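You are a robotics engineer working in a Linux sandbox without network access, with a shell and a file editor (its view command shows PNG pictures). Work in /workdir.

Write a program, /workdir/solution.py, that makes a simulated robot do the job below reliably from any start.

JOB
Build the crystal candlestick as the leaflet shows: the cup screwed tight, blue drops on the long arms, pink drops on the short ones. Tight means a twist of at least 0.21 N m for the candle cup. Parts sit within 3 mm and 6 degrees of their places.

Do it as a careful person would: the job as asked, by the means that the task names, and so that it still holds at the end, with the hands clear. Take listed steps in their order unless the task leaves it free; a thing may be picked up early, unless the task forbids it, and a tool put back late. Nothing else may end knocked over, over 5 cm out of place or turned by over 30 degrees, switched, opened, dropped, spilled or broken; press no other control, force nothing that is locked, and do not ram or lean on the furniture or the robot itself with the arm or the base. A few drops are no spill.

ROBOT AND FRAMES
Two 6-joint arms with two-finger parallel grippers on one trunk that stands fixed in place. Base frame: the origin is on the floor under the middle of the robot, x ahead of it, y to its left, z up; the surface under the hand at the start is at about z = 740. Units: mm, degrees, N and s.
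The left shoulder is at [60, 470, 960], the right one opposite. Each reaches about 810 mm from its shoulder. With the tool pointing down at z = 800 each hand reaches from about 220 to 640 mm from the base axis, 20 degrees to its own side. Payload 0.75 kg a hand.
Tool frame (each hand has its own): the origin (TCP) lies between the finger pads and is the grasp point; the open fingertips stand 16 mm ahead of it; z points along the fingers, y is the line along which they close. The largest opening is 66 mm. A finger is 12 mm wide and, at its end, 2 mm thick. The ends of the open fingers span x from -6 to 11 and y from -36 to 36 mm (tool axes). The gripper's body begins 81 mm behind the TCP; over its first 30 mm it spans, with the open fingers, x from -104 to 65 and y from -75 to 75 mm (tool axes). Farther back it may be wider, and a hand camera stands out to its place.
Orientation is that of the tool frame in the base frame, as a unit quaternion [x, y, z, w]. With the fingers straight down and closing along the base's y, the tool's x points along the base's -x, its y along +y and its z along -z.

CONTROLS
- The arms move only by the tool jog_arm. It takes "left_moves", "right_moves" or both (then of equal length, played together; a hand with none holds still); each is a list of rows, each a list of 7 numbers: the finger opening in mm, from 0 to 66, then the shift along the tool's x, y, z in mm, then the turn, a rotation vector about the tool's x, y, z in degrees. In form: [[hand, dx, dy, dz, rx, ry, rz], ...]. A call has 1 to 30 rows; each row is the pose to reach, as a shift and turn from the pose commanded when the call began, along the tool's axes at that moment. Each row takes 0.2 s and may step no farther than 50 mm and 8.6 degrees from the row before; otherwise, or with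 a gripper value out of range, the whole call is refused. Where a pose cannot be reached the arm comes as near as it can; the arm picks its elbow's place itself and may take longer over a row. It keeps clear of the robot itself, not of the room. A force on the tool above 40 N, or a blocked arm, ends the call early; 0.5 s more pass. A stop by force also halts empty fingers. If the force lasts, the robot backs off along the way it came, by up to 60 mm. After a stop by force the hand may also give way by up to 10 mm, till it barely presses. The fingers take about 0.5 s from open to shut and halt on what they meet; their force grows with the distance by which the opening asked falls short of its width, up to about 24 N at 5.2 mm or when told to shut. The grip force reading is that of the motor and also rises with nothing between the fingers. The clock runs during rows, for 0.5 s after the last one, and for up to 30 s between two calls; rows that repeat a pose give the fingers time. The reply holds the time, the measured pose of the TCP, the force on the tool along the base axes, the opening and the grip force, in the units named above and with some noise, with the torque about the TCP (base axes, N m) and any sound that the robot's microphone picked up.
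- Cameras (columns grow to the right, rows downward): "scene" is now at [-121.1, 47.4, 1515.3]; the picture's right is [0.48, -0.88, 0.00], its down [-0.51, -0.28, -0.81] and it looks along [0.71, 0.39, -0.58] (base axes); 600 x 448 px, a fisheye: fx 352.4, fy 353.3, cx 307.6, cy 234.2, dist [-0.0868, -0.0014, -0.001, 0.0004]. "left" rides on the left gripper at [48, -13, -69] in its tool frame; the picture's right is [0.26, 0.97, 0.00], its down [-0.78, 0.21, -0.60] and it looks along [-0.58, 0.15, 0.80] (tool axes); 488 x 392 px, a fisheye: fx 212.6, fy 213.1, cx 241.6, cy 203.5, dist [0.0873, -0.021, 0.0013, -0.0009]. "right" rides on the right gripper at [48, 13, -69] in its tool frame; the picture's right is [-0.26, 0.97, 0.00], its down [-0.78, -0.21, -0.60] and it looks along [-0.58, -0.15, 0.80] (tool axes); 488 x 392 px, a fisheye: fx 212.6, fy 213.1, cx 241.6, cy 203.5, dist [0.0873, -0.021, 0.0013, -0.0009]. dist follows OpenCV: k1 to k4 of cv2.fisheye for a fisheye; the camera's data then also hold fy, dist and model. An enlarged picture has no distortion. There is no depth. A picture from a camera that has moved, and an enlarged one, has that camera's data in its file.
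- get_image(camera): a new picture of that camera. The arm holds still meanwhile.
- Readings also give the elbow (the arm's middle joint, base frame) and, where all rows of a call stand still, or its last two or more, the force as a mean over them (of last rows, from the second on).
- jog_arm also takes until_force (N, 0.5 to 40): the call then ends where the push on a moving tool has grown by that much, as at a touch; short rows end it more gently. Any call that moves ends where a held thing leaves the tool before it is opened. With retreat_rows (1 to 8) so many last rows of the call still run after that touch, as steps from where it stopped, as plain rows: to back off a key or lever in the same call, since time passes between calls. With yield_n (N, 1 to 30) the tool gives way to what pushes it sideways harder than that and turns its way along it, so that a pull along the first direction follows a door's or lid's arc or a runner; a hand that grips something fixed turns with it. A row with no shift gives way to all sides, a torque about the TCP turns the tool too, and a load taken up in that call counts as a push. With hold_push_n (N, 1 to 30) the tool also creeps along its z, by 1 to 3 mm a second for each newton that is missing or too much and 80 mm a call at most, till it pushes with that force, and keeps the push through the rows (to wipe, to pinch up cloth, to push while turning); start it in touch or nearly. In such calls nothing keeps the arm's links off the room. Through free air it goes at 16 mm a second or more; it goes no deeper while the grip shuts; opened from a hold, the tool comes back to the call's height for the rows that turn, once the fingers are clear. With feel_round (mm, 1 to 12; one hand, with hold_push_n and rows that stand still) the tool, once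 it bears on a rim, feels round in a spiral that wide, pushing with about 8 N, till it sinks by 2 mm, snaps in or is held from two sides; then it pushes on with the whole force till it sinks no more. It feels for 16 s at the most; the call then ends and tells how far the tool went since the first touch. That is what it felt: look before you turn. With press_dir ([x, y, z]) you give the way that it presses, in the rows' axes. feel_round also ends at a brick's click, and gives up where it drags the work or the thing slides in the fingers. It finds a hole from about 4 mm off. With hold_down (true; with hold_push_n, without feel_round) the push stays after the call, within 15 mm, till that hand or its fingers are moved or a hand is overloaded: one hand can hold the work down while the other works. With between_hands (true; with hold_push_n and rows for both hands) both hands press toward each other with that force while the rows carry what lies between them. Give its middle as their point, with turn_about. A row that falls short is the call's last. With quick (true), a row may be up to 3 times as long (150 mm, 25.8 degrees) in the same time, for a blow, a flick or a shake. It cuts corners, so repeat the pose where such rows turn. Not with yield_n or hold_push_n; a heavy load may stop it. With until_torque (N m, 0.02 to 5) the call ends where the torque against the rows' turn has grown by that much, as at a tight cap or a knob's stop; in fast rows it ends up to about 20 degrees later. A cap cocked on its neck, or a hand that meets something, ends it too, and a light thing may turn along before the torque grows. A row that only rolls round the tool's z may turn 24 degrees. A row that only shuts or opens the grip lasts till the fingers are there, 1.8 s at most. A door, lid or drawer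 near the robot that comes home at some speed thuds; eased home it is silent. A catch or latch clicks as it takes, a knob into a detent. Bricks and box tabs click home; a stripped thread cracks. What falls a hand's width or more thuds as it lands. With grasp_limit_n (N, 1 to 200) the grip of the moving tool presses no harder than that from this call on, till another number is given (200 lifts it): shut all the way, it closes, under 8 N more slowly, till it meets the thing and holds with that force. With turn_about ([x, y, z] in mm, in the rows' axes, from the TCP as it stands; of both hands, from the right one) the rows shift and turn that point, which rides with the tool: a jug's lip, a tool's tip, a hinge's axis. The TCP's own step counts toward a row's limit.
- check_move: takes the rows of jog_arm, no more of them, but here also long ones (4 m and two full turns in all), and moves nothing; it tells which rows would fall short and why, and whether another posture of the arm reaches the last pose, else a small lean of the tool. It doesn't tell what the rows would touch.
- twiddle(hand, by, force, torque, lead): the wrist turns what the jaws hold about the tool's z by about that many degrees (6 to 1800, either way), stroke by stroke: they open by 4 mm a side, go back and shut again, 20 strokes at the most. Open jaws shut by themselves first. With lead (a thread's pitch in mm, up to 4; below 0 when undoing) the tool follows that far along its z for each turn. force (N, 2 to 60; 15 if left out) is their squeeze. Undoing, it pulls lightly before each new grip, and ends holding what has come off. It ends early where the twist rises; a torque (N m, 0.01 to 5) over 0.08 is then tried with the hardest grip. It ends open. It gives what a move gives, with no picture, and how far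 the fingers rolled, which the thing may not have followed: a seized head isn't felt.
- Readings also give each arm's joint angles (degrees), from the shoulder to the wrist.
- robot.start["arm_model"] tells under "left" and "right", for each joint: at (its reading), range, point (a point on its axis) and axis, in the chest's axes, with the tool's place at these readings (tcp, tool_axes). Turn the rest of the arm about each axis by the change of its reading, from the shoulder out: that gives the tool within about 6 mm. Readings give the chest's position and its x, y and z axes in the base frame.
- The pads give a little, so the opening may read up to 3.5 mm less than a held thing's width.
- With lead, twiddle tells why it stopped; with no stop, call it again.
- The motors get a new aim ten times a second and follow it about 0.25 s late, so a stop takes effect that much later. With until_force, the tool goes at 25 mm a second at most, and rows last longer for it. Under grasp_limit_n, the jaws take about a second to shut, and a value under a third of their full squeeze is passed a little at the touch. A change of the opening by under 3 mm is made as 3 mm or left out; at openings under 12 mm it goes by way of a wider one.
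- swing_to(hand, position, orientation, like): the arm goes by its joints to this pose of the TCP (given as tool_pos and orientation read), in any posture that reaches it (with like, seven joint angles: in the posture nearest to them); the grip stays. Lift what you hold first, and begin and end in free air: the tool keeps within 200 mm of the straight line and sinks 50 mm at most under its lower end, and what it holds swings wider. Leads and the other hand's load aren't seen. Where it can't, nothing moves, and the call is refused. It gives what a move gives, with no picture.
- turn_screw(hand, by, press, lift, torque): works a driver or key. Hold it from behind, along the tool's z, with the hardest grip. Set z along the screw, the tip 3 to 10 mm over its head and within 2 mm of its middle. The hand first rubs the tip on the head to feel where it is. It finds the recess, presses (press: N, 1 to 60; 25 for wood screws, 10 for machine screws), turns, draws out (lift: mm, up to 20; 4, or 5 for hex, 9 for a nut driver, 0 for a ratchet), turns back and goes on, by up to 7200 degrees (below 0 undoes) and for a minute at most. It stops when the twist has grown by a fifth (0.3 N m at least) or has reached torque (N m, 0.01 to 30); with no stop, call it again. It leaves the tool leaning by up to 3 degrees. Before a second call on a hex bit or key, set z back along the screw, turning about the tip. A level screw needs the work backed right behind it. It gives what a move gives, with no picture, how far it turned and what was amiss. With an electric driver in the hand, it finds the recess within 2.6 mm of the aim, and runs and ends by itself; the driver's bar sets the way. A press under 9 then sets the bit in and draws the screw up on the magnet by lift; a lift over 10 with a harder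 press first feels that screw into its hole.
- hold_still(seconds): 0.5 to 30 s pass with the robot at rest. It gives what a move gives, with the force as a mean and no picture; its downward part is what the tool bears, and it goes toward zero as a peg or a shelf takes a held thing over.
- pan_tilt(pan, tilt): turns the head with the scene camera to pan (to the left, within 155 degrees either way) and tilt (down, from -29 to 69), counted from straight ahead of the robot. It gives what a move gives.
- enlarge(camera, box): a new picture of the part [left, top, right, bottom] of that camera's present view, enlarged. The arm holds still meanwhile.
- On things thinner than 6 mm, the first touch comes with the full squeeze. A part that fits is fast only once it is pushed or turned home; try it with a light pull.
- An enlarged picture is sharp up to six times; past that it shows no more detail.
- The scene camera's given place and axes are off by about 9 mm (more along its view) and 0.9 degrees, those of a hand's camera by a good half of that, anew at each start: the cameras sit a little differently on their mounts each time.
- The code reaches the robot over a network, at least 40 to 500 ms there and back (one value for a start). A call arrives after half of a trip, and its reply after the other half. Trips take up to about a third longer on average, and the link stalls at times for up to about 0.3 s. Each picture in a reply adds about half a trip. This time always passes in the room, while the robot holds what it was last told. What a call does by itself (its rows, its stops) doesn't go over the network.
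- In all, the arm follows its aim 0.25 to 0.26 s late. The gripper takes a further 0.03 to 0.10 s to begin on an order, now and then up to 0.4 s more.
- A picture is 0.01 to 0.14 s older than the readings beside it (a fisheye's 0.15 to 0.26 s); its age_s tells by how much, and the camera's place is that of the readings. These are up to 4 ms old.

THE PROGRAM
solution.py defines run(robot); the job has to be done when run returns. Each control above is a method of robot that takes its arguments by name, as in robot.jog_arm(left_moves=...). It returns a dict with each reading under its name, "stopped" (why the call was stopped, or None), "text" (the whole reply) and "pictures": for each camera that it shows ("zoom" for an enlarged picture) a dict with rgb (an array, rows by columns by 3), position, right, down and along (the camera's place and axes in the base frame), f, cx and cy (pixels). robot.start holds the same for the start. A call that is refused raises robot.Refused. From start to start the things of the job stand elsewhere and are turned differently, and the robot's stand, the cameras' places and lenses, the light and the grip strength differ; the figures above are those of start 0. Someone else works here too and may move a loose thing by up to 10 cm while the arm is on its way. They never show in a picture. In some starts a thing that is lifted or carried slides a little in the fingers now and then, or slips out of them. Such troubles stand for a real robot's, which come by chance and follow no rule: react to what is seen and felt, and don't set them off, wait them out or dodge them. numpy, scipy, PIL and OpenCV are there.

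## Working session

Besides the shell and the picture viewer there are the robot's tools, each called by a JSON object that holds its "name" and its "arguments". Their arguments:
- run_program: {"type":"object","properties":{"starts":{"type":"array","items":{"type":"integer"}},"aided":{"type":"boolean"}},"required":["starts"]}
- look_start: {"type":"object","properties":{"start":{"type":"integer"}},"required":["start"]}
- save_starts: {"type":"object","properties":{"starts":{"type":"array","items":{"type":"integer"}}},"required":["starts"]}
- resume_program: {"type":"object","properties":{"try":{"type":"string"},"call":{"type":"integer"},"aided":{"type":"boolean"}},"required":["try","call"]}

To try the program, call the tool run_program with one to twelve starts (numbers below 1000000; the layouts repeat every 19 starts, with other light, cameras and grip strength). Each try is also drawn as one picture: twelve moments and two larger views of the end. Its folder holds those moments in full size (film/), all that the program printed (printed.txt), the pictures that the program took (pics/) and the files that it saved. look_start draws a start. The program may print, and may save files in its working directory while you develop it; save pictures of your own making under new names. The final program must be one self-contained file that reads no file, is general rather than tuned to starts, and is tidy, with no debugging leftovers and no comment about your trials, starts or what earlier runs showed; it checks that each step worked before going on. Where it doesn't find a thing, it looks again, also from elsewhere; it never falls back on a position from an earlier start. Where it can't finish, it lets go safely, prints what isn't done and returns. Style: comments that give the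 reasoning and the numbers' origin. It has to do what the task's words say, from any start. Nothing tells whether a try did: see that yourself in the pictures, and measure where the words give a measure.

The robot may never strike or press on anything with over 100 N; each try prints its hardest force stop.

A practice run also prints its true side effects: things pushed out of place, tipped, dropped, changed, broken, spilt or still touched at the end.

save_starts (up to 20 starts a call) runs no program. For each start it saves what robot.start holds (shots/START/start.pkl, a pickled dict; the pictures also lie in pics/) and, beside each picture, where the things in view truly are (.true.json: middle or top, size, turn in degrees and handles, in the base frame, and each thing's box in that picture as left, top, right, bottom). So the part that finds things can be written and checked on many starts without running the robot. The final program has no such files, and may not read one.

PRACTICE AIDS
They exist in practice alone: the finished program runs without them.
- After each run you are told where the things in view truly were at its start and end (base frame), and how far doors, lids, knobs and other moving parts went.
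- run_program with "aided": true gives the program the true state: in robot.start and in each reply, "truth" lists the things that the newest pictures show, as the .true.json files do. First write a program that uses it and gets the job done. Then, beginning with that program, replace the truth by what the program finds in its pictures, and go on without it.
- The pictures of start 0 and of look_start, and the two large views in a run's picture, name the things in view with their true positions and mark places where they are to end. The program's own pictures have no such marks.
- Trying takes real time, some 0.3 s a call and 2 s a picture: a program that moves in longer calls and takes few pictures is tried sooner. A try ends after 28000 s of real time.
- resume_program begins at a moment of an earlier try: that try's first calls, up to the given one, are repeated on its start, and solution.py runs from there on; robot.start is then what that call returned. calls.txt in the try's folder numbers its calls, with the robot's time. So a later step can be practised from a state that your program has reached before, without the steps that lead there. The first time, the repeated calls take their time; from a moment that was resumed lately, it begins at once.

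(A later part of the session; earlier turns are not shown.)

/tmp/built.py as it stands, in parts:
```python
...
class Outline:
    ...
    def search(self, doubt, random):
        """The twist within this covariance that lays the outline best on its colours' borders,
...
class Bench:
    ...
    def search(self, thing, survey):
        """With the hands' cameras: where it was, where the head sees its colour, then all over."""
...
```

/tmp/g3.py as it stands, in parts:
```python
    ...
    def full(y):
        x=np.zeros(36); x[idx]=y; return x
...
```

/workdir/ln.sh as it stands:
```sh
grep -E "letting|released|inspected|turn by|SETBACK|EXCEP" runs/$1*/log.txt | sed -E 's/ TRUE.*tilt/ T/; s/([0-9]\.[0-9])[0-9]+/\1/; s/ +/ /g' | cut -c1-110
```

{"name": "run_program", "arguments": {"starts": [60,61,63,64,65,66,67,68,69,70], "aided": true}}

```text
start 60: the program ran to its end; ended at 1740 s after 1048 calls; force stops 0; side effects: none; picture: runs/054_start60/film.png
truly, at the start (base frame, mm): candlestick foot middle [469.0, 9.0, 817.0], turned -93.0 degrees; round stem bead middle [582.0, -11.0, 761.0], turned -121.0 degrees; long stem bead middle [499.0, -339.0, 768.0], turned 83.0 degrees; hook crown middle [464.0, 249.0, 748.0], turned 167.0 degrees; candle middle [346.0, -32.0, 775.0], turned 165.0 degrees; long prism drop middle [314.0, -106.0, 789.0], turned -10.0 degrees; long prism drop middle [359.0, -114.0, 789.0], turned -10.0 degrees; long prism drop middle [404.0, -123.0, 789.0], turned -10.0 degrees; long prism drop middle [450.0, -131.0, 789.0], turned -10.0 degrees; short prism drop middle [427.0, -209.0, 778.0], turned -8.0 degrees; short prism drop middle [473.0, -216.0, 778.0], turned -8.0 degrees; short prism drop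 middle [518.0, -222.0, 778.0], turned -8.0 degrees; short prism drop middle [564.0, -229.0, 778.0], turned -8.0 degrees; candle cup middle [599.0, -99.0, 755.0], turned -108.0 degrees; drop holder middle [382.0, -118.0, 753.0], turned -100.0 degrees; drop holder middle [496.0, -219.0, 753.0], turned -98.0 degrees
truly, at the end (base frame, mm): candlestick foot middle [317.0, 121.0, 817.0], turned -153.0 degrees; round stem bead middle [317.0, 122.0, 793.0], turned -153.0 degrees; long stem bead middle [317.0, 122.0, 842.0], turned -9.0 degrees; hook crown middle [317.0, 121.0, 878.0], turned 27.0 degrees; candle middle [318.0, 121.0, 934.0], turned 143.0 degrees; long prism drop middle [282.0, 188.0, 834.0], turned -64.0 degrees; long prism drop middle [250.0, 85.0, 834.0], turned 26.0 degrees; long prism drop middle [352.0, 53.0, 834.0], turned 117.0 degrees; long prism drop middle [385.0, 156.0, 834.0], turned -153.0 degrees; short prism drop middle [368.0, 105.0, 845.0], turned 162.0 degrees; short prism drop middle [333.0, 172.0, 845.0], turned -107.0 degrees; short prism drop middle [266.0, 136.0, 845.0], turned -18.0 degrees; short prism drop middle [302.0, 69.0, 845.0], turned 72.0 degrees; candle cup middle [317.0, 121.0, 901.0], turned 154.0 degrees; drop holder middle [495.0, -220.0, 753.0], turned -98.0 degrees
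Could not put on the cup: the cup is not where it was.
The candlestick is built; the cup took 0.28 N m.

start 61: the program ran to its end; ended at 2011 s after 1285 calls; force stops 0; side effects: none; picture: runs/054_start61/film.png
truly, at the start (base frame, mm): candlestick foot middle [350.0, 0.0, 817.0], turned 79.0 degrees; round stem bead middle [298.0, 157.0, 761.0], turned -14.0 degrees; long stem bead middle [390.0, 118.0, 768.0], turned 117.0 degrees; hook crown middle [526.0, 115.0, 748.0], turned -96.0 degrees; candle middle [560.0, -15.0, 775.0], turned 91.0 degrees; long prism drop middle [460.0, -112.0, 789.0], turned 1.0 degrees; long prism drop middle [506.0, -111.0, 789.0], turned 1.0 degrees; long prism drop middle [552.0, -110.0, 789.0], turned 1.0 degrees; long prism drop middle [598.0, -110.0, 789.0], turned 1.0 degrees; short prism drop middle [427.0, -213.0, 778.0], turned -13.0 degrees; short prism drop middle [472.0, -223.0, 778.0], turned -13.0 degrees; short prism drop middle [516.0, -234.0, 778.0], turned -13.0 degrees; short prism drop middle [561.0, -245.0, 778.0], turned -13.0 degrees; candle cup middle [482.0, -14.0, 755.0], turned 64.0 degrees; drop holder middle [494.0, -229.0, 753.0], turned -103.0 degrees; drop holder middle [529.0, -111.0, 753.0], turned -89.0 degrees
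truly, at the end (base frame, mm): candlestick foot middle [305.0, 32.0, 817.0], turned 106.0 degrees; round stem bead middle [305.0, 32.0, 793.0], turned 73.0 degrees; long stem bead middle [305.0, 32.0, 842.0], turned 131.0 degrees; hook crown middle [305.0, 33.0, 878.0], turned -75.0 degrees; candle middle [305.0, 32.0, 934.0], turned 103.0 degrees; long prism drop middle [326.0, -41.0, 834.0], turned 105.0 degrees; long prism drop middle [378.0, 52.0, 835.0], turned 15.0 degrees; long prism drop middle [285.0, 105.0, 834.0], turned -75.0 degrees; long prism drop middle [231.0, 12.0, 834.0], turned 15.0 degrees; short prism drop middle [258.0, 59.0, 845.0], turned -30.0 degrees; short prism drop middle [331.0, 80.0, 845.0], turned -120.0 degrees; short prism drop middle [279.0, -15.0, 845.0], turned 61.0 degrees; short prism drop middle [352.0, 6.0, 845.0], turned 150.0 degrees; candle cup middle [305.0, 32.0, 901.0], turned 111.0 degrees; drop holder middle [492.0, -230.0, 753.0], turned -103.0 degrees
The candlestick is built; the cup took 0.28 N m.

start 63: the program ran to its end; ended at 1701 s after 924 calls; force stops 0; side effects: none; picture: runs/054_start63/film.png
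truly, at the start (base frame, mm): candlestick foot middle [444.0, 65.0, 817.0], turned 82.0 degrees; round stem bead middle [317.0, 161.0, 761.0], turned 4.0 degrees; long stem bead middle [294.0, -294.0, 768.0], turned -91.0 degrees; hook crown middle [505.0, 289.0, 748.0], turned -67.0 degrees; candle middle [455.0, -36.0, 775.0], turned -22.0 degrees; long prism drop middle [330.0, -128.0, 789.0], turned 9.0 degrees; long prism drop middle [375.0, -121.0, 789.0], turned 9.0 degrees; long prism drop middle [421.0, -115.0, 789.0], turned 9.0 degrees; long prism drop middle [466.0, -108.0, 789.0], turned 9.0 degrees; short prism drop middle [367.0, -206.0, 778.0], turned -11.0 degrees; short prism drop middle [412.0, -215.0, 778.0], turned -11.0 degrees; short prism drop middle [457.0, -224.0, 778.0], turned -11.0 degrees; short prism drop middle [502.0, -233.0, 778.0], turned -11.0 degrees; candle cup middle [290.0, -21.0, 755.0], turned -50.0 degrees; drop holder middle [435.0, -219.0, 753.0], turned -101.0 degrees; drop holder middle [398.0, -118.0, 753.0], turned -81.0 degrees
truly, at the end (base frame, mm): candlestick foot middle [428.0, 128.0, 817.0], turned -81.0 degrees; round stem bead middle [428.0, 129.0, 793.0], turned -81.0 degrees; long stem bead middle [428.0, 129.0, 842.0], turned 16.0 degrees; hook crown middle [428.0, 128.0, 878.0], turned 99.0 degrees; candle middle [428.0, 129.0, 934.0], turned 40.0 degrees; long prism drop middle [417.0, 203.0, 834.0], turned -82.0 degrees; long prism drop middle [353.0, 116.0, 834.0], turned 9.0 degrees; long prism drop middle [440.0, 54.0, 834.0], turned 99.0 degrees; long prism drop middle [504.0, 140.0, 834.0], turned -171.0 degrees; short prism drop middle [472.0, 97.0, 845.0], turned 143.0 degrees; short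 prism drop middle [385.0, 159.0, 845.0], turned -36.0 degrees; short prism drop middle [396.0, 84.0, 845.0], turned 53.0 degrees; candle cup middle [428.0, 128.0, 901.0], turned 153.0 degrees; drop holder middle [435.0, -220.0, 753.0], turned -101.0 degrees
Could not put on the round bead: the round bead is not where it was.
The candlestick is built; the cup took 0.28 N m.

start 64: the program ran to its end; ended at 2799 s after 1668 calls; force stops 0; side effects: none; picture: runs/054_start64/film.png
truly, at the start (base frame, mm): candlestick foot middle [554.0, 59.0, 817.0], turned -110.0 degrees; round stem bead middle [302.0, 259.0, 761.0], turned -116.0 degrees; long stem bead middle [326.0, -194.0, 768.0], turned -122.0 degrees; hook crown middle [459.0, 283.0, 748.0], turned 98.0 degrees; candle middle [331.0, 121.0, 775.0], turned -80.0 degrees; long prism drop middle [313.0, 3.0, 789.0], turned -26.0 degrees; long prism drop middle [354.0, -17.0, 789.0], turned -26.0 degrees; long prism drop middle [395.0, -37.0, 789.0], turned -26.0 degrees; long prism drop middle [436.0, -58.0, 789.0], turned -26.0 degrees; short prism drop middle [424.0, -229.0, 778.0], turned 11.0 degrees; short prism drop middle [470.0, -221.0, 778.0], turned 11.0 degrees; short prism drop middle [515.0, -212.0, 778.0], turned 11.0 degrees; short prism drop middle [560.0, -203.0, 778.0], turned 11.0 degrees; candle cup middle [406.0, 84.0, 755.0], turned -9.0 degrees; drop holder middle [374.0, -27.0, 753.0], turned -116.0 degrees; drop holder middle [492.0, -216.0, 753.0], turned -79.0 degrees
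truly, at the end (base frame, mm): candlestick foot middle [345.0, 150.0, 817.0], turned -70.0 degrees; round stem bead middle [344.0, 149.0, 793.0], turned 34.0 degrees; long stem bead middle [344.0, 150.0, 842.0], turned -129.0 degrees; hook crown middle [344.0, 150.0, 878.0], turned 110.0 degrees; candle middle [344.0, 150.0, 934.0], turned -85.0 degrees; long prism drop middle [274.0, 123.0, 834.0], turned 20.0 degrees; long prism drop middle [317.0, 221.0, 834.0], turned -70.0 degrees; long prism drop middle [369.0, 79.0, 834.0], turned -70.0 degrees; long prism drop middle [415.0, 177.0, 834.0], turned -160.0 degrees; short prism drop middle [393.0, 127.0, 845.0], turned -25.0 degrees; short prism drop middle [367.0, 199.0, 845.0], turned -115.0 degrees; short prism drop middle [295.0, 172.0, 845.0], turned -25.0 degrees; short prism drop middle [323.0, 101.0, 845.0], turned 65.0 degrees; candle cup middle [345.0, 150.0, 901.0], turned -48.0 degrees; drop holder middle [491.0, -217.0, 753.0], turned -79.0 degrees
The candlestick is built; the cup took 0.29 N m.

start 65: the program ran to its end; ended at 1523 s after 1113 calls; force stops 0; side effects: none; picture: runs/054_start65/film.png
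truly, at the start (base frame, mm): candlestick foot middle [399.0, 54.0, 817.0], turned 1.0 degrees; round stem bead middle [397.0, 224.0, 761.0], turned -103.0 degrees; long stem bead middle [527.0, 25.0, 768.0], turned -26.0 degrees; hook crown middle [562.0, 246.0, 748.0], turned 82.0 degrees; candle middle [611.0, 93.0, 775.0], turned 73.0 degrees; long prism drop middle [503.0, -92.0, 789.0], turned -2.0 degrees; long prism drop middle [549.0, -93.0, 789.0], turned -2.0 degrees; long prism drop middle [595.0, -95.0, 789.0], turned -2.0 degrees; long prism drop middle [641.0, -97.0, 789.0], turned -2.0 degrees; short prism drop middle [309.0, -233.0, 778.0], turned -17.0 degrees; short prism drop middle [353.0, -246.0, 778.0], turned -17.0 degrees; short prism drop middle [397.0, -260.0, 778.0], turned -17.0 degrees; short prism drop middle [441.0, -273.0, 778.0], turned -17.0 degrees; candle cup middle [324.0, -145.0, 755.0], turned 102.0 degrees; drop holder middle [375.0, -253.0, 753.0], turned -107.0 degrees; drop holder middle [572.0, -94.0, 753.0], turned -92.0 degrees
truly, at the end (base frame, mm): candlestick foot middle [328.0, 65.0, 817.0], turned -141.0 degrees; round stem bead middle [329.0, 64.0, 793.0], turned 99.0 degrees; long stem bead middle [329.0, 65.0, 842.0], turned -172.0 degrees; hook crown middle [328.0, 65.0, 878.0], turned -51.0 degrees; candle middle [328.0, 65.0, 934.0], turned 59.0 degrees; long prism drop middle [281.0, 124.0, 834.0], turned -52.0 degrees; long prism drop middle [269.0, 18.0, 834.0], turned 39.0 degrees; long prism drop middle [376.0, 6.0, 834.0], turned 129.0 degrees; long prism drop middle [387.0, 112.0, 834.0], turned -142.0 degrees; short prism drop middle [382.0, 59.0, 845.0], turned 173.0 degrees; short prism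 drop middle [334.0, 119.0, 845.0], turned -96.0 degrees; short prism drop middle [274.0, 70.0, 845.0], turned -7.0 degrees; short prism drop middle [322.0, 11.0, 845.0], turned 84.0 degrees; candle cup middle [328.0, 65.0, 901.0], turned 20.0 degrees; drop holder middle [374.0, -252.0, 753.0], turned -108.0 degrees
The candlestick is built; the cup took 0.28 N m.

start 66: the program ran to its end; ended at 1478 s after 1053 calls; force stops 0; side effects: none; picture: runs/054_start66/film.png
truly, at the start (base frame, mm): candlestick foot middle [525.0, -2.0, 817.0], turned 157.0 degrees; round stem bead middle [346.0, 54.0, 761.0], turned -131.0 degrees; long stem bead middle [632.0, -129.0, 768.0], turned 3.0 degrees; hook crown middle [533.0, 240.0, 748.0], turned 23.0 degrees; candle middle [368.0, -76.0, 775.0], turned 72.0 degrees; long prism drop middle [467.0, -192.0, 789.0], turned -7.0 degrees; long prism drop middle [513.0, -197.0, 789.0], turned -7.0 degrees; long prism drop middle [559.0, -202.0, 789.0], turned -7.0 degrees; long prism drop middle [604.0, -207.0, 789.0], turned -7.0 degrees; short prism drop middle [333.0, -298.0, 778.0], turned 10.0 degrees; short prism drop middle [378.0, -290.0, 778.0], turned 10.0 degrees; short prism drop middle [424.0, -282.0, 778.0], turned 10.0 degrees; short prism drop middle [469.0, -275.0, 778.0], turned 10.0 degrees; candle cup middle [313.0, -49.0, 755.0], turned 166.0 degrees; drop holder middle [401.0, -286.0, 753.0], turned -80.0 degrees; drop holder middle [536.0, -199.0, 753.0], turned -97.0 degrees
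truly, at the end (base frame, mm): candlestick foot middle [326.0, 117.0, 817.0], turned 121.0 degrees; round stem bead middle [326.0, 116.0, 793.0], turned -83.0 degrees; long stem bead middle [326.0, 116.0, 842.0], turned 26.0 degrees; hook crown middle [326.0, 116.0, 878.0], turned -149.0 degrees; candle middle [326.0, 117.0, 934.0], turned 39.0 degrees; long prism drop middle [287.0, 180.0, 834.0], turned -59.0 degrees; long prism drop middle [262.0, 77.0, 834.0], turned 31.0 degrees; long prism drop middle [366.0, 51.0, 834.0], turned 121.0 degrees; long prism drop middle [391.0, 156.0, 834.0], turned -149.0 degrees; short prism drop middle [338.0, 169.0, 845.0], turned -104.0 degrees; short prism drop middle [274.0, 128.0, 845.0], turned -13.0 degrees; short prism drop middle [314.0, 64.0, 845.0], turned 77.0 degrees; candle cup middle [326.0, 117.0, 901.0], turned 36.0 degrees; drop holder middle [404.0, -286.0, 753.0], turned -81.0 degrees
Could not put on the crown: the crown is not where it was.
The candlestick is built; the cup took 0.28 N m.

start 67: the program ran to its end; ended at 1604 s after 1048 calls; force stops 0; side effects: none; picture: runs/054_start67/film.png
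truly, at the start (base frame, mm): candlestick foot middle [544.0, 20.0, 817.0], turned -164.0 degrees; round stem bead middle [318.0, 161.0, 761.0], turned -98.0 degrees; long stem bead middle [350.0, 7.0, 768.0], turned -18.0 degrees; hook crown middle [477.0, 246.0, 748.0], turned 89.0 degrees; candle middle [586.0, -289.0, 775.0], turned -93.0 degrees; long prism drop middle [404.0, -104.0, 789.0], turned 5.0 degrees; long prism drop middle [450.0, -100.0, 789.0], turned 5.0 degrees; long prism drop middle [496.0, -95.0, 789.0], turned 5.0 degrees; long prism drop middle [541.0, -91.0, 789.0], turned 5.0 degrees; short prism drop middle [436.0, -180.0, 778.0], turned 0.0 degrees; short prism drop middle [482.0, -180.0, 778.0], turned 0.0 degrees; short prism drop middle [528.0, -181.0, 778.0], turned 0.0 degrees; short prism drop middle [574.0, -181.0, 778.0], turned 0.0 degrees; candle cup middle [347.0, -199.0, 755.0], turned 46.0 degrees; drop holder middle [473.0, -97.0, 753.0], turned -85.0 degrees; drop holder middle [505.0, -180.0, 753.0], turned -90.0 degrees
truly, at the end (base frame, mm): candlestick foot middle [331.0, 116.0, 817.0], turned 124.0 degrees; round stem bead middle [331.0, 116.0, 793.0], turned -54.0 degrees; long stem bead middle [331.0, 116.0, 842.0], turned -131.0 degrees; hook crown middle [331.0, 116.0, 878.0], turned -56.0 degrees; candle middle [331.0, 116.0, 934.0], turned -74.0 degrees; long prism drop middle [288.0, 179.0, 834.0], turned -56.0 degrees; long prism drop middle [268.0, 74.0, 834.0], turned 34.0 degrees; long prism drop middle [373.0, 53.0, 834.0], turned 124.0 degrees; long prism drop middle [394.0, 159.0, 834.0], turned -146.0 degrees; short prism drop middle [383.0, 106.0, 845.0], turned 169.0 degrees; short prism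 drop middle [340.0, 169.0, 845.0], turned -102.0 degrees; short prism drop middle [278.0, 126.0, 845.0], turned -11.0 degrees; short prism drop middle [321.0, 63.0, 845.0], turned 79.0 degrees; candle cup middle [331.0, 116.0, 901.0], turned -155.0 degrees
The candlestick is built; the cup took 0.29 N m.

start 68: the program ran to its end; ended at 1966 s after 1321 calls; force stops 0; side effects: none; picture: runs/054_start68/film.png
truly, at the start (base frame, mm): candlestick foot middle [403.0, 22.0, 817.0], turned 13.0 degrees; round stem bead middle [467.0, 177.0, 761.0], turned -71.0 degrees; long stem bead middle [277.0, -224.0, 768.0], turned -116.0 degrees; hook crown middle [379.0, 375.0, 748.0], turned -102.0 degrees; candle middle [403.0, 118.0, 775.0], turned -114.0 degrees; long prism drop middle [380.0, -136.0, 789.0], turned 10.0 degrees; long prism drop middle [426.0, -127.0, 789.0], turned 10.0 degrees; long prism drop middle [471.0, -119.0, 789.0], turned 10.0 degrees; long prism drop middle [516.0, -111.0, 789.0], turned 10.0 degrees; short prism drop middle [377.0, -235.0, 778.0], turned 12.0 degrees; short prism drop middle [422.0, -226.0, 778.0], turned 12.0 degrees; short prism drop middle [467.0, -217.0, 778.0], turned 12.0 degrees; short prism drop middle [512.0, -208.0, 778.0], turned 12.0 degrees; candle cup middle [564.0, 83.0, 755.0], turned 28.0 degrees; drop holder middle [448.0, -123.0, 753.0], turned -80.0 degrees; drop holder middle [445.0, -221.0, 753.0], turned -78.0 degrees
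truly, at the end (base frame, mm): candlestick foot middle [329.0, 63.0, 817.0], turned -46.0 degrees; round stem bead middle [329.0, 62.0, 793.0], turned -24.0 degrees; long stem bead middle [329.0, 62.0, 842.0], turned 120.0 degrees; hook crown middle [329.0, 62.0, 878.0], turned 134.0 degrees; candle middle [329.0, 63.0, 934.0], turned 165.0 degrees; long prism drop middle [274.0, 9.0, 834.0], turned 44.0 degrees; long prism drop middle [382.0, 7.0, 834.0], turned 133.0 degrees; long prism drop middle [384.0, 115.0, 834.0], turned -137.0 degrees; long prism drop middle [276.0, 117.0, 834.0], turned -46.0 degrees; short prism drop middle [329.0, 116.0, 845.0], turned -92.0 degrees; short prism drop middle [382.0, 60.0, 845.0], turned -1.0 degrees; short prism drop middle [275.0, 63.0, 845.0], turned -1.0 degrees; short prism drop middle [328.0, 7.0, 845.0], turned 88.0 degrees; candle cup middle [329.0, 63.0, 901.0], turned -79.0 degrees; drop holder middle [443.0, -222.0, 753.0], turned -79.0 degrees
The candlestick is built; the cup took 0.28 N m.

start 69: the program ran to its end; ended at 1610 s after 937 calls; force stops 0; side effects: none; picture: runs/054_start69/film.png
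truly, at the start (base frame, mm): candlestick foot middle [568.0, 108.0, 817.0], turned 63.0 degrees; round stem bead middle [310.0, 168.0, 761.0], turned -154.0 degrees; long stem bead middle [564.0, -90.0, 768.0], turned -115.0 degrees; hook crown middle [505.0, 340.0, 748.0], turned -165.0 degrees; candle middle [447.0, -22.0, 775.0], turned -93.0 degrees; long prism drop middle [283.0, -86.0, 789.0], turned -6.0 degrees; long prism drop middle [329.0, -91.0, 789.0], turned -6.0 degrees; long prism drop middle [375.0, -95.0, 789.0], turned -6.0 degrees; long prism drop middle [420.0, -100.0, 789.0], turned -6.0 degrees; short prism drop middle [439.0, -169.0, 778.0], turned -2.0 degrees; short prism drop middle [485.0, -170.0, 778.0], turned -2.0 degrees; short prism drop middle [531.0, -171.0, 778.0], turned -2.0 degrees; short prism drop middle [577.0, -172.0, 778.0], turned -2.0 degrees; candle cup middle [418.0, 114.0, 755.0], turned 124.0 degrees; drop holder middle [352.0, -93.0, 753.0], turned -96.0 degrees; drop holder middle [508.0, -171.0, 753.0], turned -92.0 degrees
truly, at the end (base frame, mm): candlestick foot middle [326.0, 104.0, 817.0], turned 50.0 degrees; round stem bead middle [326.0, 104.0, 793.0], turned -80.0 degrees; long stem bead middle [326.0, 104.0, 842.0], turned -100.0 degrees; hook crown middle [326.0, 104.0, 878.0], turned 140.0 degrees; candle middle [326.0, 104.0, 934.0], turned -104.0 degrees; long prism drop middle [278.0, 46.0, 834.0], turned 50.0 degrees; long prism drop middle [268.0, 153.0, 834.0], turned -40.0 degrees; long prism drop middle [384.0, 57.0, 834.0], turned 140.0 degrees; long prism drop middle [375.0, 163.0, 834.0], turned -130.0 degrees; short prism drop middle [321.0, 159.0, 845.0], turned -85.0 degrees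; short prism drop middle [273.0, 99.0, 845.0], turned 5.0 degrees; short prism drop middle [331.0, 50.0, 845.0], turned 95.0 degrees; candle cup middle [326.0, 104.0, 901.0], turned 55.0 degrees
Could not stand the foot within reach: the cup has slipped out.
The candlestick is built; the cup took 0.32 N m.

start 70: the program ran to its end; ended at 1409 s after 960 calls; force stops 0; side effects: none; picture: runs/054_start70/film.png
truly, at the start (base frame, mm): candlestick foot middle [581.0, 199.0, 817.0], turned -84.0 degrees; round stem bead middle [334.0, 233.0, 761.0], turned 8.0 degrees; long stem bead middle [431.0, 123.0, 768.0], turned 53.0 degrees; hook crown middle [582.0, 385.0, 748.0], turned -90.0 degrees; candle middle [428.0, 258.0, 775.0], turned 46.0 degrees; long prism drop middle [361.0, -38.0, 789.0], turned 16.0 degrees; long prism drop middle [405.0, -26.0, 789.0], turned 16.0 degrees; long prism drop middle [450.0, -13.0, 789.0], turned 16.0 degrees; long prism drop middle [494.0, -1.0, 789.0], turned 16.0 degrees; short prism drop middle [349.0, -144.0, 778.0], turned -17.0 degrees; short prism drop middle [393.0, -157.0, 778.0], turned -17.0 degrees; short prism drop middle [437.0, -171.0, 778.0], turned -17.0 degrees; short prism drop middle [481.0, -184.0, 778.0], turned -17.0 degrees; candle cup middle [287.0, 38.0, 755.0], turned -36.0 degrees; drop holder middle [415.0, -164.0, 753.0], turned -107.0 degrees; drop holder middle [427.0, -20.0, 753.0], turned -74.0 degrees
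truly, at the end (base frame, mm): candlestick foot middle [315.0, 122.0, 817.0], turned 126.0 degrees; round stem bead middle [315.0, 121.0, 793.0], turned -179.0 degrees; long stem bead middle [315.0, 121.0, 842.0], turned -151.0 degrees; hook crown middle [315.0, 122.0, 878.0], turned 126.0 degrees; candle middle [315.0, 122.0, 934.0], turned 24.0 degrees; long prism drop middle [270.0, 183.0, 834.0], turned -54.0 degrees; long prism drop middle [253.0, 77.0, 834.0], turned 35.0 degrees; long prism drop middle [359.0, 62.0, 834.0], turned 126.0 degrees; long prism drop middle [376.0, 166.0, 834.0], turned -144.0 degrees; short prism drop middle [323.0, 175.0, 845.0], turned -100.0 degrees; short prism drop middle [262.0, 129.0, 845.0], turned -9.0 degrees; short prism drop middle [306.0, 68.0, 845.0], turned 81.0 degrees; candle cup middle [315.0, 122.0, 901.0], turned -6.0 degrees
Could not put on the long bead: the long bead is not where it was.
The candlestick is built; the cup took 0.32 N m.
```

```bash
cd /workdir; cat > dev/ends.py <<'E'
import re,glob,sys,numpy as np
np.set_printoptions(suppress=True,precision=1,linewidth=170)
rel=[]
for f in sorted(glob.glob('/workdir/runs/%s*/log.txt'%sys.argv[1])):
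    rounds=[];cur=[];n=[0];hand='';last=None
    for l in open(f):
        m=re.search(r'take (blue|pink) (\w+) tilt (\S+)',l)
        if m: hand=m[2][0]; n[-1]+=1
        if 'MARK look the drops' in l: n.append(0)
        m=re.match(r'\s+letting go \[(.*?)\] \[(.*?)\]',l)
        if m: last=[*map(float,m[1].split()),*map(float,m[2].split())]
        m=re.match(r'\s+released (\w+) (\d) \[(.*?)\] \[(.*?)\]',l)
        if m and last: rel.append((m[1],hand,len(n)>1,last+[*map(float,m[3].split()),*map(float,m[4].split())])); last=None
        m=re.match(r'\s+inspected (\w+) (\d) (\w+) \[(.*?)\] \[(.*?)\]',l)
        if m:
            cur.append(max(np.linalg.norm([*map(float,m[k].split())]) for k in (4,5)))
            if len(cur)==8: rounds.append(np.array(cur)); cur=[]
    print(f.split('/')[-2],'takes',n,*rounds)
for c in 'blue','pink':
  for h in 'rl':
    for late in False,True:
        v=np.array([r[3] for r in rel if r[:3]==(c,h,late)])
        if len(v): print(c,h,'late' if late else 'first',len(v),'held ring/tip side %.1f %.1f z %.1f'%tuple(v[:,[1,4,2]].mean(0)),'ring r %.2f+-%.2f'%(v[:,6].mean(),v[:,6].std()),'tip r %.2f+-%.2f'%(v[:,9].mean(),v[:,9].std()),'tip side %.2f+-%.2f'%(v[:,10].mean(),v[:,10].std()),'bad %.2f'%(np.linalg.norm(v[:,9:],axis=1)>1.6).mean())
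E
python3 dev/ends.py 054
```

```text
054_start60 takes [9, 10] [2.7 2.2 2.9 3.3 2.8 2.7 1.1 0.8] [1.4 1.1 0.9 1.5 1.  1.1 1.2 0.9] [3.1 2.1 1.1 2.6 1.5 2.6 1.7 1.2]
054_start61 takes [13, 15] [3.8 3.5 2.5 2.2 1.7 2.1 2.  0.8] [0.9 2.9 0.5 1.3 1.6 2.  1.8 0.8] [0.9 2.9 0.4 1.  1.7 2.  1.7 0.8] [1.1 3.1 0.4 0.8 1.5 1.8 1.6 0.8]
054_start63 takes [8, 3] [2.8 1.6 1.2 3.  1.8 1.1 2.2 1.7] [1.3 1.6 1.2 1.6 1.7 1.1 0.5 1.4] [1.1 1.4 1.3 1.8 1.6 1.2 0.6 0.9]
054_start64 takes [19, 28] [1.2 1.7 3.  3.2 2.7 1.1 0.8 0.5] [1.2 1.5 3.  1.7 2.7 1.3 1.  0.8] [1.2 1.5 3.2 1.7 3.3 1.3 1.1 0.9] [1.1 1.5 3.1 1.7 2.9 1.5 1.2 1. ]
054_start65 takes [10, 10] [2.9 2.6 2.6 3.4 2.9 2.7 2.2 1. ] [0.4 0.7 0.9 0.4 0.4 1.  1.9 0.9] [0.5 0.6 1.1 0.5 0.3 0.9 1.7 0.8]
054_start66 takes [9, 6] [2.8 2.7 1.4 3.9 2.7 2.2 0.5 0.7] [0.6 1.2 2.9 1.  1.  2.  0.6 0.6] [0.2 1.  0.5 1.1 0.9 2.  0.7 0.6] [0.3 0.7 0.4 1.3 0.7 2.  0.7 0.7]
054_start67 takes [9, 8] [2.6 3.3 6.3 3.2 2.6 1.6 1.  0.6] [0.6 0.4 0.3 0.7 0.8 1.6 1.1 0.3] [0.8 0.5 0.4 1.2 1.1 1.6 1.  0.3]
054_start68 takes [12, 16] [2.3 1.6 2.4 2.2 2.2 2.8 0.9 1.8] [1.  1.5 1.4 1.6 2.  2.8 1.  1.7] [1.  1.4 1.4 1.6 1.9 2.2 1.  1.7] [0.8 1.4 1.5 1.7 1.9 3.  1.2 1.6]
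054_start69 takes [8, 4] [1.7 2.4 2.5 2.6 2.2 2.5 1.7 0.8] [1.5 0.8 0.9 0.5 2.2 0.9 1.7 1. ] [1.4 0.4 1.1 0.6 2.3 0.9 1.6 1. ]
054_start70 takes [9, 3] [2.  2.2 2.2 2.3 1.  1.6 2.1 0.3] [1.9 1.1 2.1 1.6 1.1 1.5 1.9 0.3] [1.8 1.1 2.1 1.7 1.2 1.6 1.8 0.3]
blue r first 50 held ring/tip side 0.7 -1.2 z 0.8 ring r -0.04+-0.61 tip r 0.11+-0.68 tip side -0.87+-1.64 bad 0.32
blue r late 9 held ring/tip side 0.6 -1.2 z 0.3 ring r 0.40+-0.27 tip r 0.68+-0.25 tip side -0.02+-1.11 bad 0.33
blue l first 4 held ring/tip side 0.6 -1.2 z 0.5 ring r 0.07+-0.40 tip r 0.17+-0.33 tip side -0.25+-1.11 bad 0.00
blue l late 58 held ring/tip side 0.7 -1.2 z 0.5 ring r 0.04+-0.46 tip r 0.03+-0.53 tip side -0.97+-2.15 bad 0.60
pink r first 52 held ring/tip side 0.7 -0.6 z 0.7 ring r 0.26+-0.53 tip r 0.40+-0.51 tip side -0.91+-1.26 bad 0.27
pink l late 36 held ring/tip side 0.6 -0.7 z 0.7 ring r -0.22+-0.44 tip r -0.29+-0.48 tip side -2.17+-1.61 bad 0.78
```

```bash
cd /workdir && cat > /tmp/p.py <<'E'
import re,glob,sys,numpy as np,cv2
rel=[]
for f in sorted(sum((glob.glob('/workdir/runs/%s*/log.txt'%a) for a in sys.argv[1:]),[])):
    last=None
    for l in open(f):
        m=re.search(r'take (blue|pink) (\w+) tilt (\S+)',l)
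        if m: hand=m[2][0]; tilt=float(m[3])
        m=re.match(r'\s+letting go \[(.*?)\] \[(.*?)\]',l)
        if m: last=[*map(float,m[1].split()),*map(float,m[2].split())]
        m=re.match(r'\s+released (\w+) (\d) \[(.*?)\] \[(.*?)\]',l)
        if m and last: rel.append((m[1],hand,f.split('/')[-2][-2:],int(m[2]),tilt,last+[*map(float,m[3].split()),*map(float,m[4].split())])); last=None
im=np.full((700,1400,3),255,np.uint8)
def plot(k,xs,ys,cs,xr,yr,name):
    ox,oy=(k%4)*350,(k//4)*350
    P=lambda x,y:(int(ox+10+330*(x-xr[0])/(xr[1]-xr[0])),int(oy+340-320*(y-yr[0])/(yr[1]-yr[0])))
    for x in range(int(np.ceil(xr[0])),int(xr[1])+1): cv2.line(im,P(x,yr[0]),P(x,yr[1]),(0,0,0) if x==0 else (220,)*3,1)
    for y in range(int(np.ceil(yr[0])),int(yr[1])+1): cv2.line(im,P(xr[0],y),P(xr[1],y),(0,0,0) if y==0 else (220,)*3,1)
    for x,y,c in zip(xs,ys,cs): cv2.circle(im,P(x+np.random.uniform(-.04,.04),y),3,c,-1)
    cv2.putText(im,name,(ox+10,oy+14),0,.45,(0,0,0),1)
for r,c in enumerate(('blue','pink')):
    v=np.array([x[5] for x in rel if x[0]==c]); cs=[(0,0,255) if x[1]=='r' else (255,0,0) for x in rel if x[0]==c]
    plot(4*r,v[:,1],v[:,10],cs,(-1,2),(-5,5),c+' held ring side -> tip side (red=right)')
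    plot(4*r+1,v[:,4],v[:,10],cs,(-3,2),(-5,5),'held tip side -> tip side')
    plot(4*r+2,v[:,2],v[:,10],cs,(-1.5,3),(-5,5),'held z -> tip side')
    plot(4*r+3,v[:,7],v[:,10],cs,(-2,2),(-5,5),'final ring side -> tip side')
cv2.imwrite('/tmp/p.png',im)
import collections
d=collections.defaultdict(list)
for x in rel: d[x[2],x[1],x[0][0]+str(x[3])].append('%.1f'%x[5][10])
for k,v in d.items():
    if len(v)>2: print(*k,*v)
E
python3 /tmp/p.py 054
```

```text
60 l p3 -3.4 -3.4 -1.1
61 r b6 -3.8 -1.0 0.7
61 r b0 -3.3 -3.0 -3.3 -2.9 -3.2
61 l b0 -2.7 -3.0 -2.6 -3.2 -3.3 -2.7 -2.6 -3.4 -3.0 -2.8 -3.2 -3.4
64 r b6 -3.0 -4.0 -3.8 -1.7 -3.7
64 r p7 -3.3 -2.8 -3.3 -3.3 -2.4
64 l b6 -3.5 -3.5 -3.7 -3.0 -3.0 -4.2 -3.9 -3.7 -3.1 -3.5 -4.4 -3.0
64 l b0 1.8 1.8 2.0 1.0
64 l p7 -2.6 -3.3 -3.2 -3.0 -3.1 -3.8 -3.8 -3.8 -3.9 -3.3 -3.2 -3.2
65 r b6 -1.5 2.3 -1.0
65 l b4 2.4 2.2 -0.8
67 l b6 1.6 2.4 0.5
68 r b0 0.9 1.8 1.4
68 r p3 -3.1 -2.9 -2.6 -3.1 -2.5
68 l p3 -2.9 -2.6 -2.9 -3.0 -3.4 -2.2 -2.9 -2.2 -2.9 -2.3 -2.3 -3.0
70 r b0 1.2 -1.4 0.2
```

View /tmp/p.png

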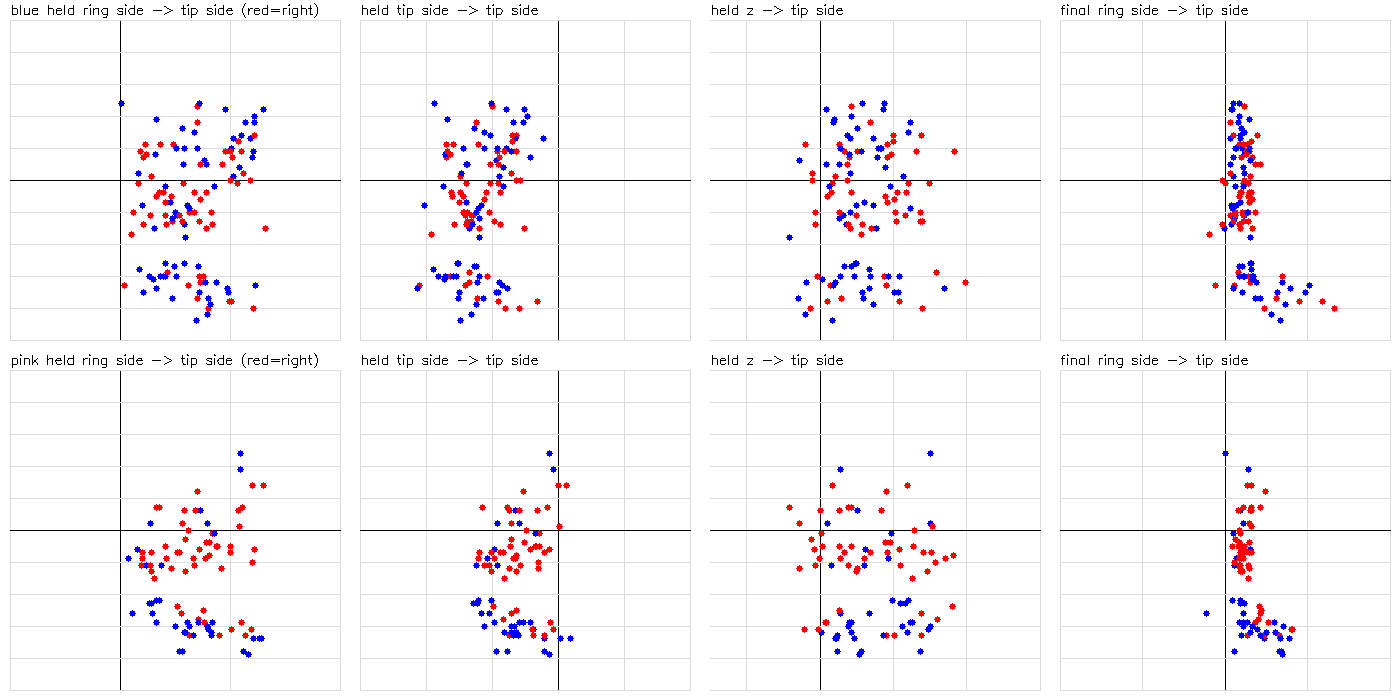

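```bash
cd /workdir; for s in 60 65; do sed -n '/MARK put in the candle/,/take the hands away/p' runs/054_start$s/log.txt | cut -c1-150; done; grep -h -A8 "MARK over candle" runs/054_start*/log.txt | grep "down to" | awk '{print $3,$7,$8,$9,$10}' | tr '\n' ';' ; echo; bash ln.sh 054_start67 | grep -E "blue|turn by" | head -20; grep "lifted\|turned" runs/054_start67/log.txt | cut -c1-100
```

```text
== call 958 t 1618 MARK put in the candle None
== call 958 t 1618 take candle right tilt 30.0
      settled 0 [-0.8 -0.4  1.2 -0.  -0.   0.1]
   width 19.1
== call 967 t 1649 bring candle
      settled 4 [ 0.8  1.5  3.9  0.5 -0.7  0.2]
== call 980 t 1669 MARK over candle None
   down to 170.0 is at [ -0.    1.2 172.6] [4.1, 8.5, 3.8] TRUE [ 0. -1.] z 170.5 yaw -68 tilt 2/0 foot [317.0, 121.0] -153
   down to 160.0 is at [ -0.9  -0.2 162.6] [-0.7, -0.3, 2.4] TRUE [-1. -2.] z 160.5 yaw -68 tilt 2/1 foot [317.0, 121.0] -153
== call 989 t 1679 MARK take the hands away None
== call 1030 t 1444 MARK put in the candle None
== call 1030 t 1444 take candle left tilt 30.0
      settled 0 [ 0.6 -0.4 -1.   0.1  0.2 -0.7]
   width 19.1
== call 1038 t 1460 bring candle
      settled 0 [ 0.3 -0.2 -0.2  0.1  0.  -0.2]
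== call 1046 t 1471 MARK over candle None
   down to 170.0 is at [  0.6  -0.8 168.7] [1.0, -2.3, 4.1] TRUE [-1.  1.] z 166.5 yaw -160 tilt 3/0 foot [328.0, 65.0] -141
   down to 160.0 is at [  0.7  -1.1 161.1] [-1.2, 3.8, 7.9] TRUE [-1.  1.] z 159.5 yaw -160 tilt 3/0 foot [328.0, 65.0] -141
== call 1055 t 1480 MARK take the hands away None
170.0 -0. 1.2 172.6] [4.1,;160.0 -0.9 -0.2 162.6] [-0.7,;170.0 0.6 -0.1 169.4] [1.1,;160.0 1.5 1.3 161.3] [2.6,;170.0 -1.3 -1.6 168.6] [-4.5,;160.0 -0.5 -0.3 163. ];170.0 0.1 -0.1 170.5] [0.0,;160.0 0.1 0. 160.8] [-3.9,;170.0 0.6 -0.8 168.7] [1.0,;160.0 0.7 -1.1 161.1] [-1.2,;170.0 0.3 0.3 168.6] [1.5,;160.0 1. -0.2 160.6] [1.2,;170.0 -2.1 -2.9 170.1] [-3.0,;160.0 -1.1 -0.4 161.7] [-0.9,;170.0 0.4 0.3 169.2] [0.5,;160.0 0.7 -0.4 160.2] [3.3,;170.0 0.5 0.2 168.5] [0.0,;160.0 0.5 0.4 161.6] [-2.0,;170.0 -0.1 0.2 170.5] [1.0,;160.0 0.7 0.1 160.7] [2.2,;
 released blue 6 [-0.4 0.2 0. ] [-0.2 1.1 0. ] 0.9 T 1/0
== call 323 t 552 turn by 60.0
 released blue 0 [-0.6 0.3 -0.2] [-0.9 -1. -0.2] 0.8 T 1/0
== call 369 t 632 turn by 90.0
 released blue 2 [-0.1 0.3 0. ] [-0.2 -1.5 0. ] 1.5 T 1/0
== call 422 t 723 turn by 60.0
 released blue 4 [-0.1 0.3 0.1] [ 0.1 -0.7 0.1] 0.8 T 1/0
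== call 504 t 854 turn by 75.0
== call 556 t 942 turn by 90.0
== call 602 t 1024 turn by 75.0
 inspected blue 6 True [-0.8 0.1 -0. ] [-0.6 2.5 0. ] 1.9 T 2/0
 inspected blue 0 True [-2.1 0.2 -0. ] [-2.3 2.3 -0. ] 1.8 T 2/0
 inspected blue 2 True [-0.3 0.1 -0.2] [ 6. -2. 0.1] 5.4 T 2/0
 inspected blue 4 True [0.1 0.2 0.1] [0.1 3.2 0.2] 2.2 T 2/0
 released blue 6 [-0.8 0.3 0.1] [-0.5 3. 0.2] 2.0 T 2/0
 released blue 6 [ 0.3 0.2 -0.1] [ 0.6 1.6 -0.1] 1.0 T 1/0
 released blue 6 [ 0.9 0.2 -0. ] [1.3 2.4 0. ] 1.7 T 2/0
 released blue 6 [-0.3 0.1 -0.1] [-0. 0.5 -0.1] 0.2 T 0/0
 released blue 0 [-2.4 0.2 0. ] [-2.2 2.6 0. ] 2.0 T 2/0
 released blue 0 [ 0.2 0. -0.2] [ 0.5 -0. -0.2] 0.2 T 0/0
   lifted TRUE [0. 0.] z 0.5 yaw 0 tilt 0/0 foot [333.0, 123.0] -120
   turned TRUE [0. 0.] z 1.5 yaw 0 tilt 0/0 foot [331.0, 122.0] 177 -0.0310445534386485
   lifted TRUE [0. 0.] z 0.5 yaw 0 tilt 0/0 foot [332.0, 122.0] 177
   turned TRUE [0. 0.] z 1.5 yaw 0 tilt 0/0 foot [331.0, 121.0] 85 -0.05136992357683087
   lifted TRUE [0. 0.] z 0.5 yaw 0 tilt 0/0 foot [330.0, 122.0] 85
   turned TRUE [0. 0.] z 2.5 yaw 0 tilt 0/0 foot [331.0, 121.0] 23 -0.038844757376231984
   lifted TRUE [0. 0.] z 0.5 yaw 0 tilt 0/0 foot [330.0, 121.0] 21
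   turned TRUE [0. 0.] z 1.5 yaw 0 tilt 0/0 foot [331.0, 120.0] -57 -0.032695889756674174
   lifted TRUE [0. 0.] z 0.5 yaw 0 tilt 0/0 foot [332.0, 120.0] -60
   turned TRUE [0. 0.] z 1.5 yaw 0 tilt 0/0 foot [331.0, 117.0] -154 -0.05979165383816739
   lifted TRUE [0. 0.] z 0.5 yaw 0 tilt 0/0 foot [332.0, 118.0] -158
   turned TRUE [0. 0.] z 0.5 yaw 0 tilt 0/0 foot [331.0, 115.0] 124 0.008867051389094951
```

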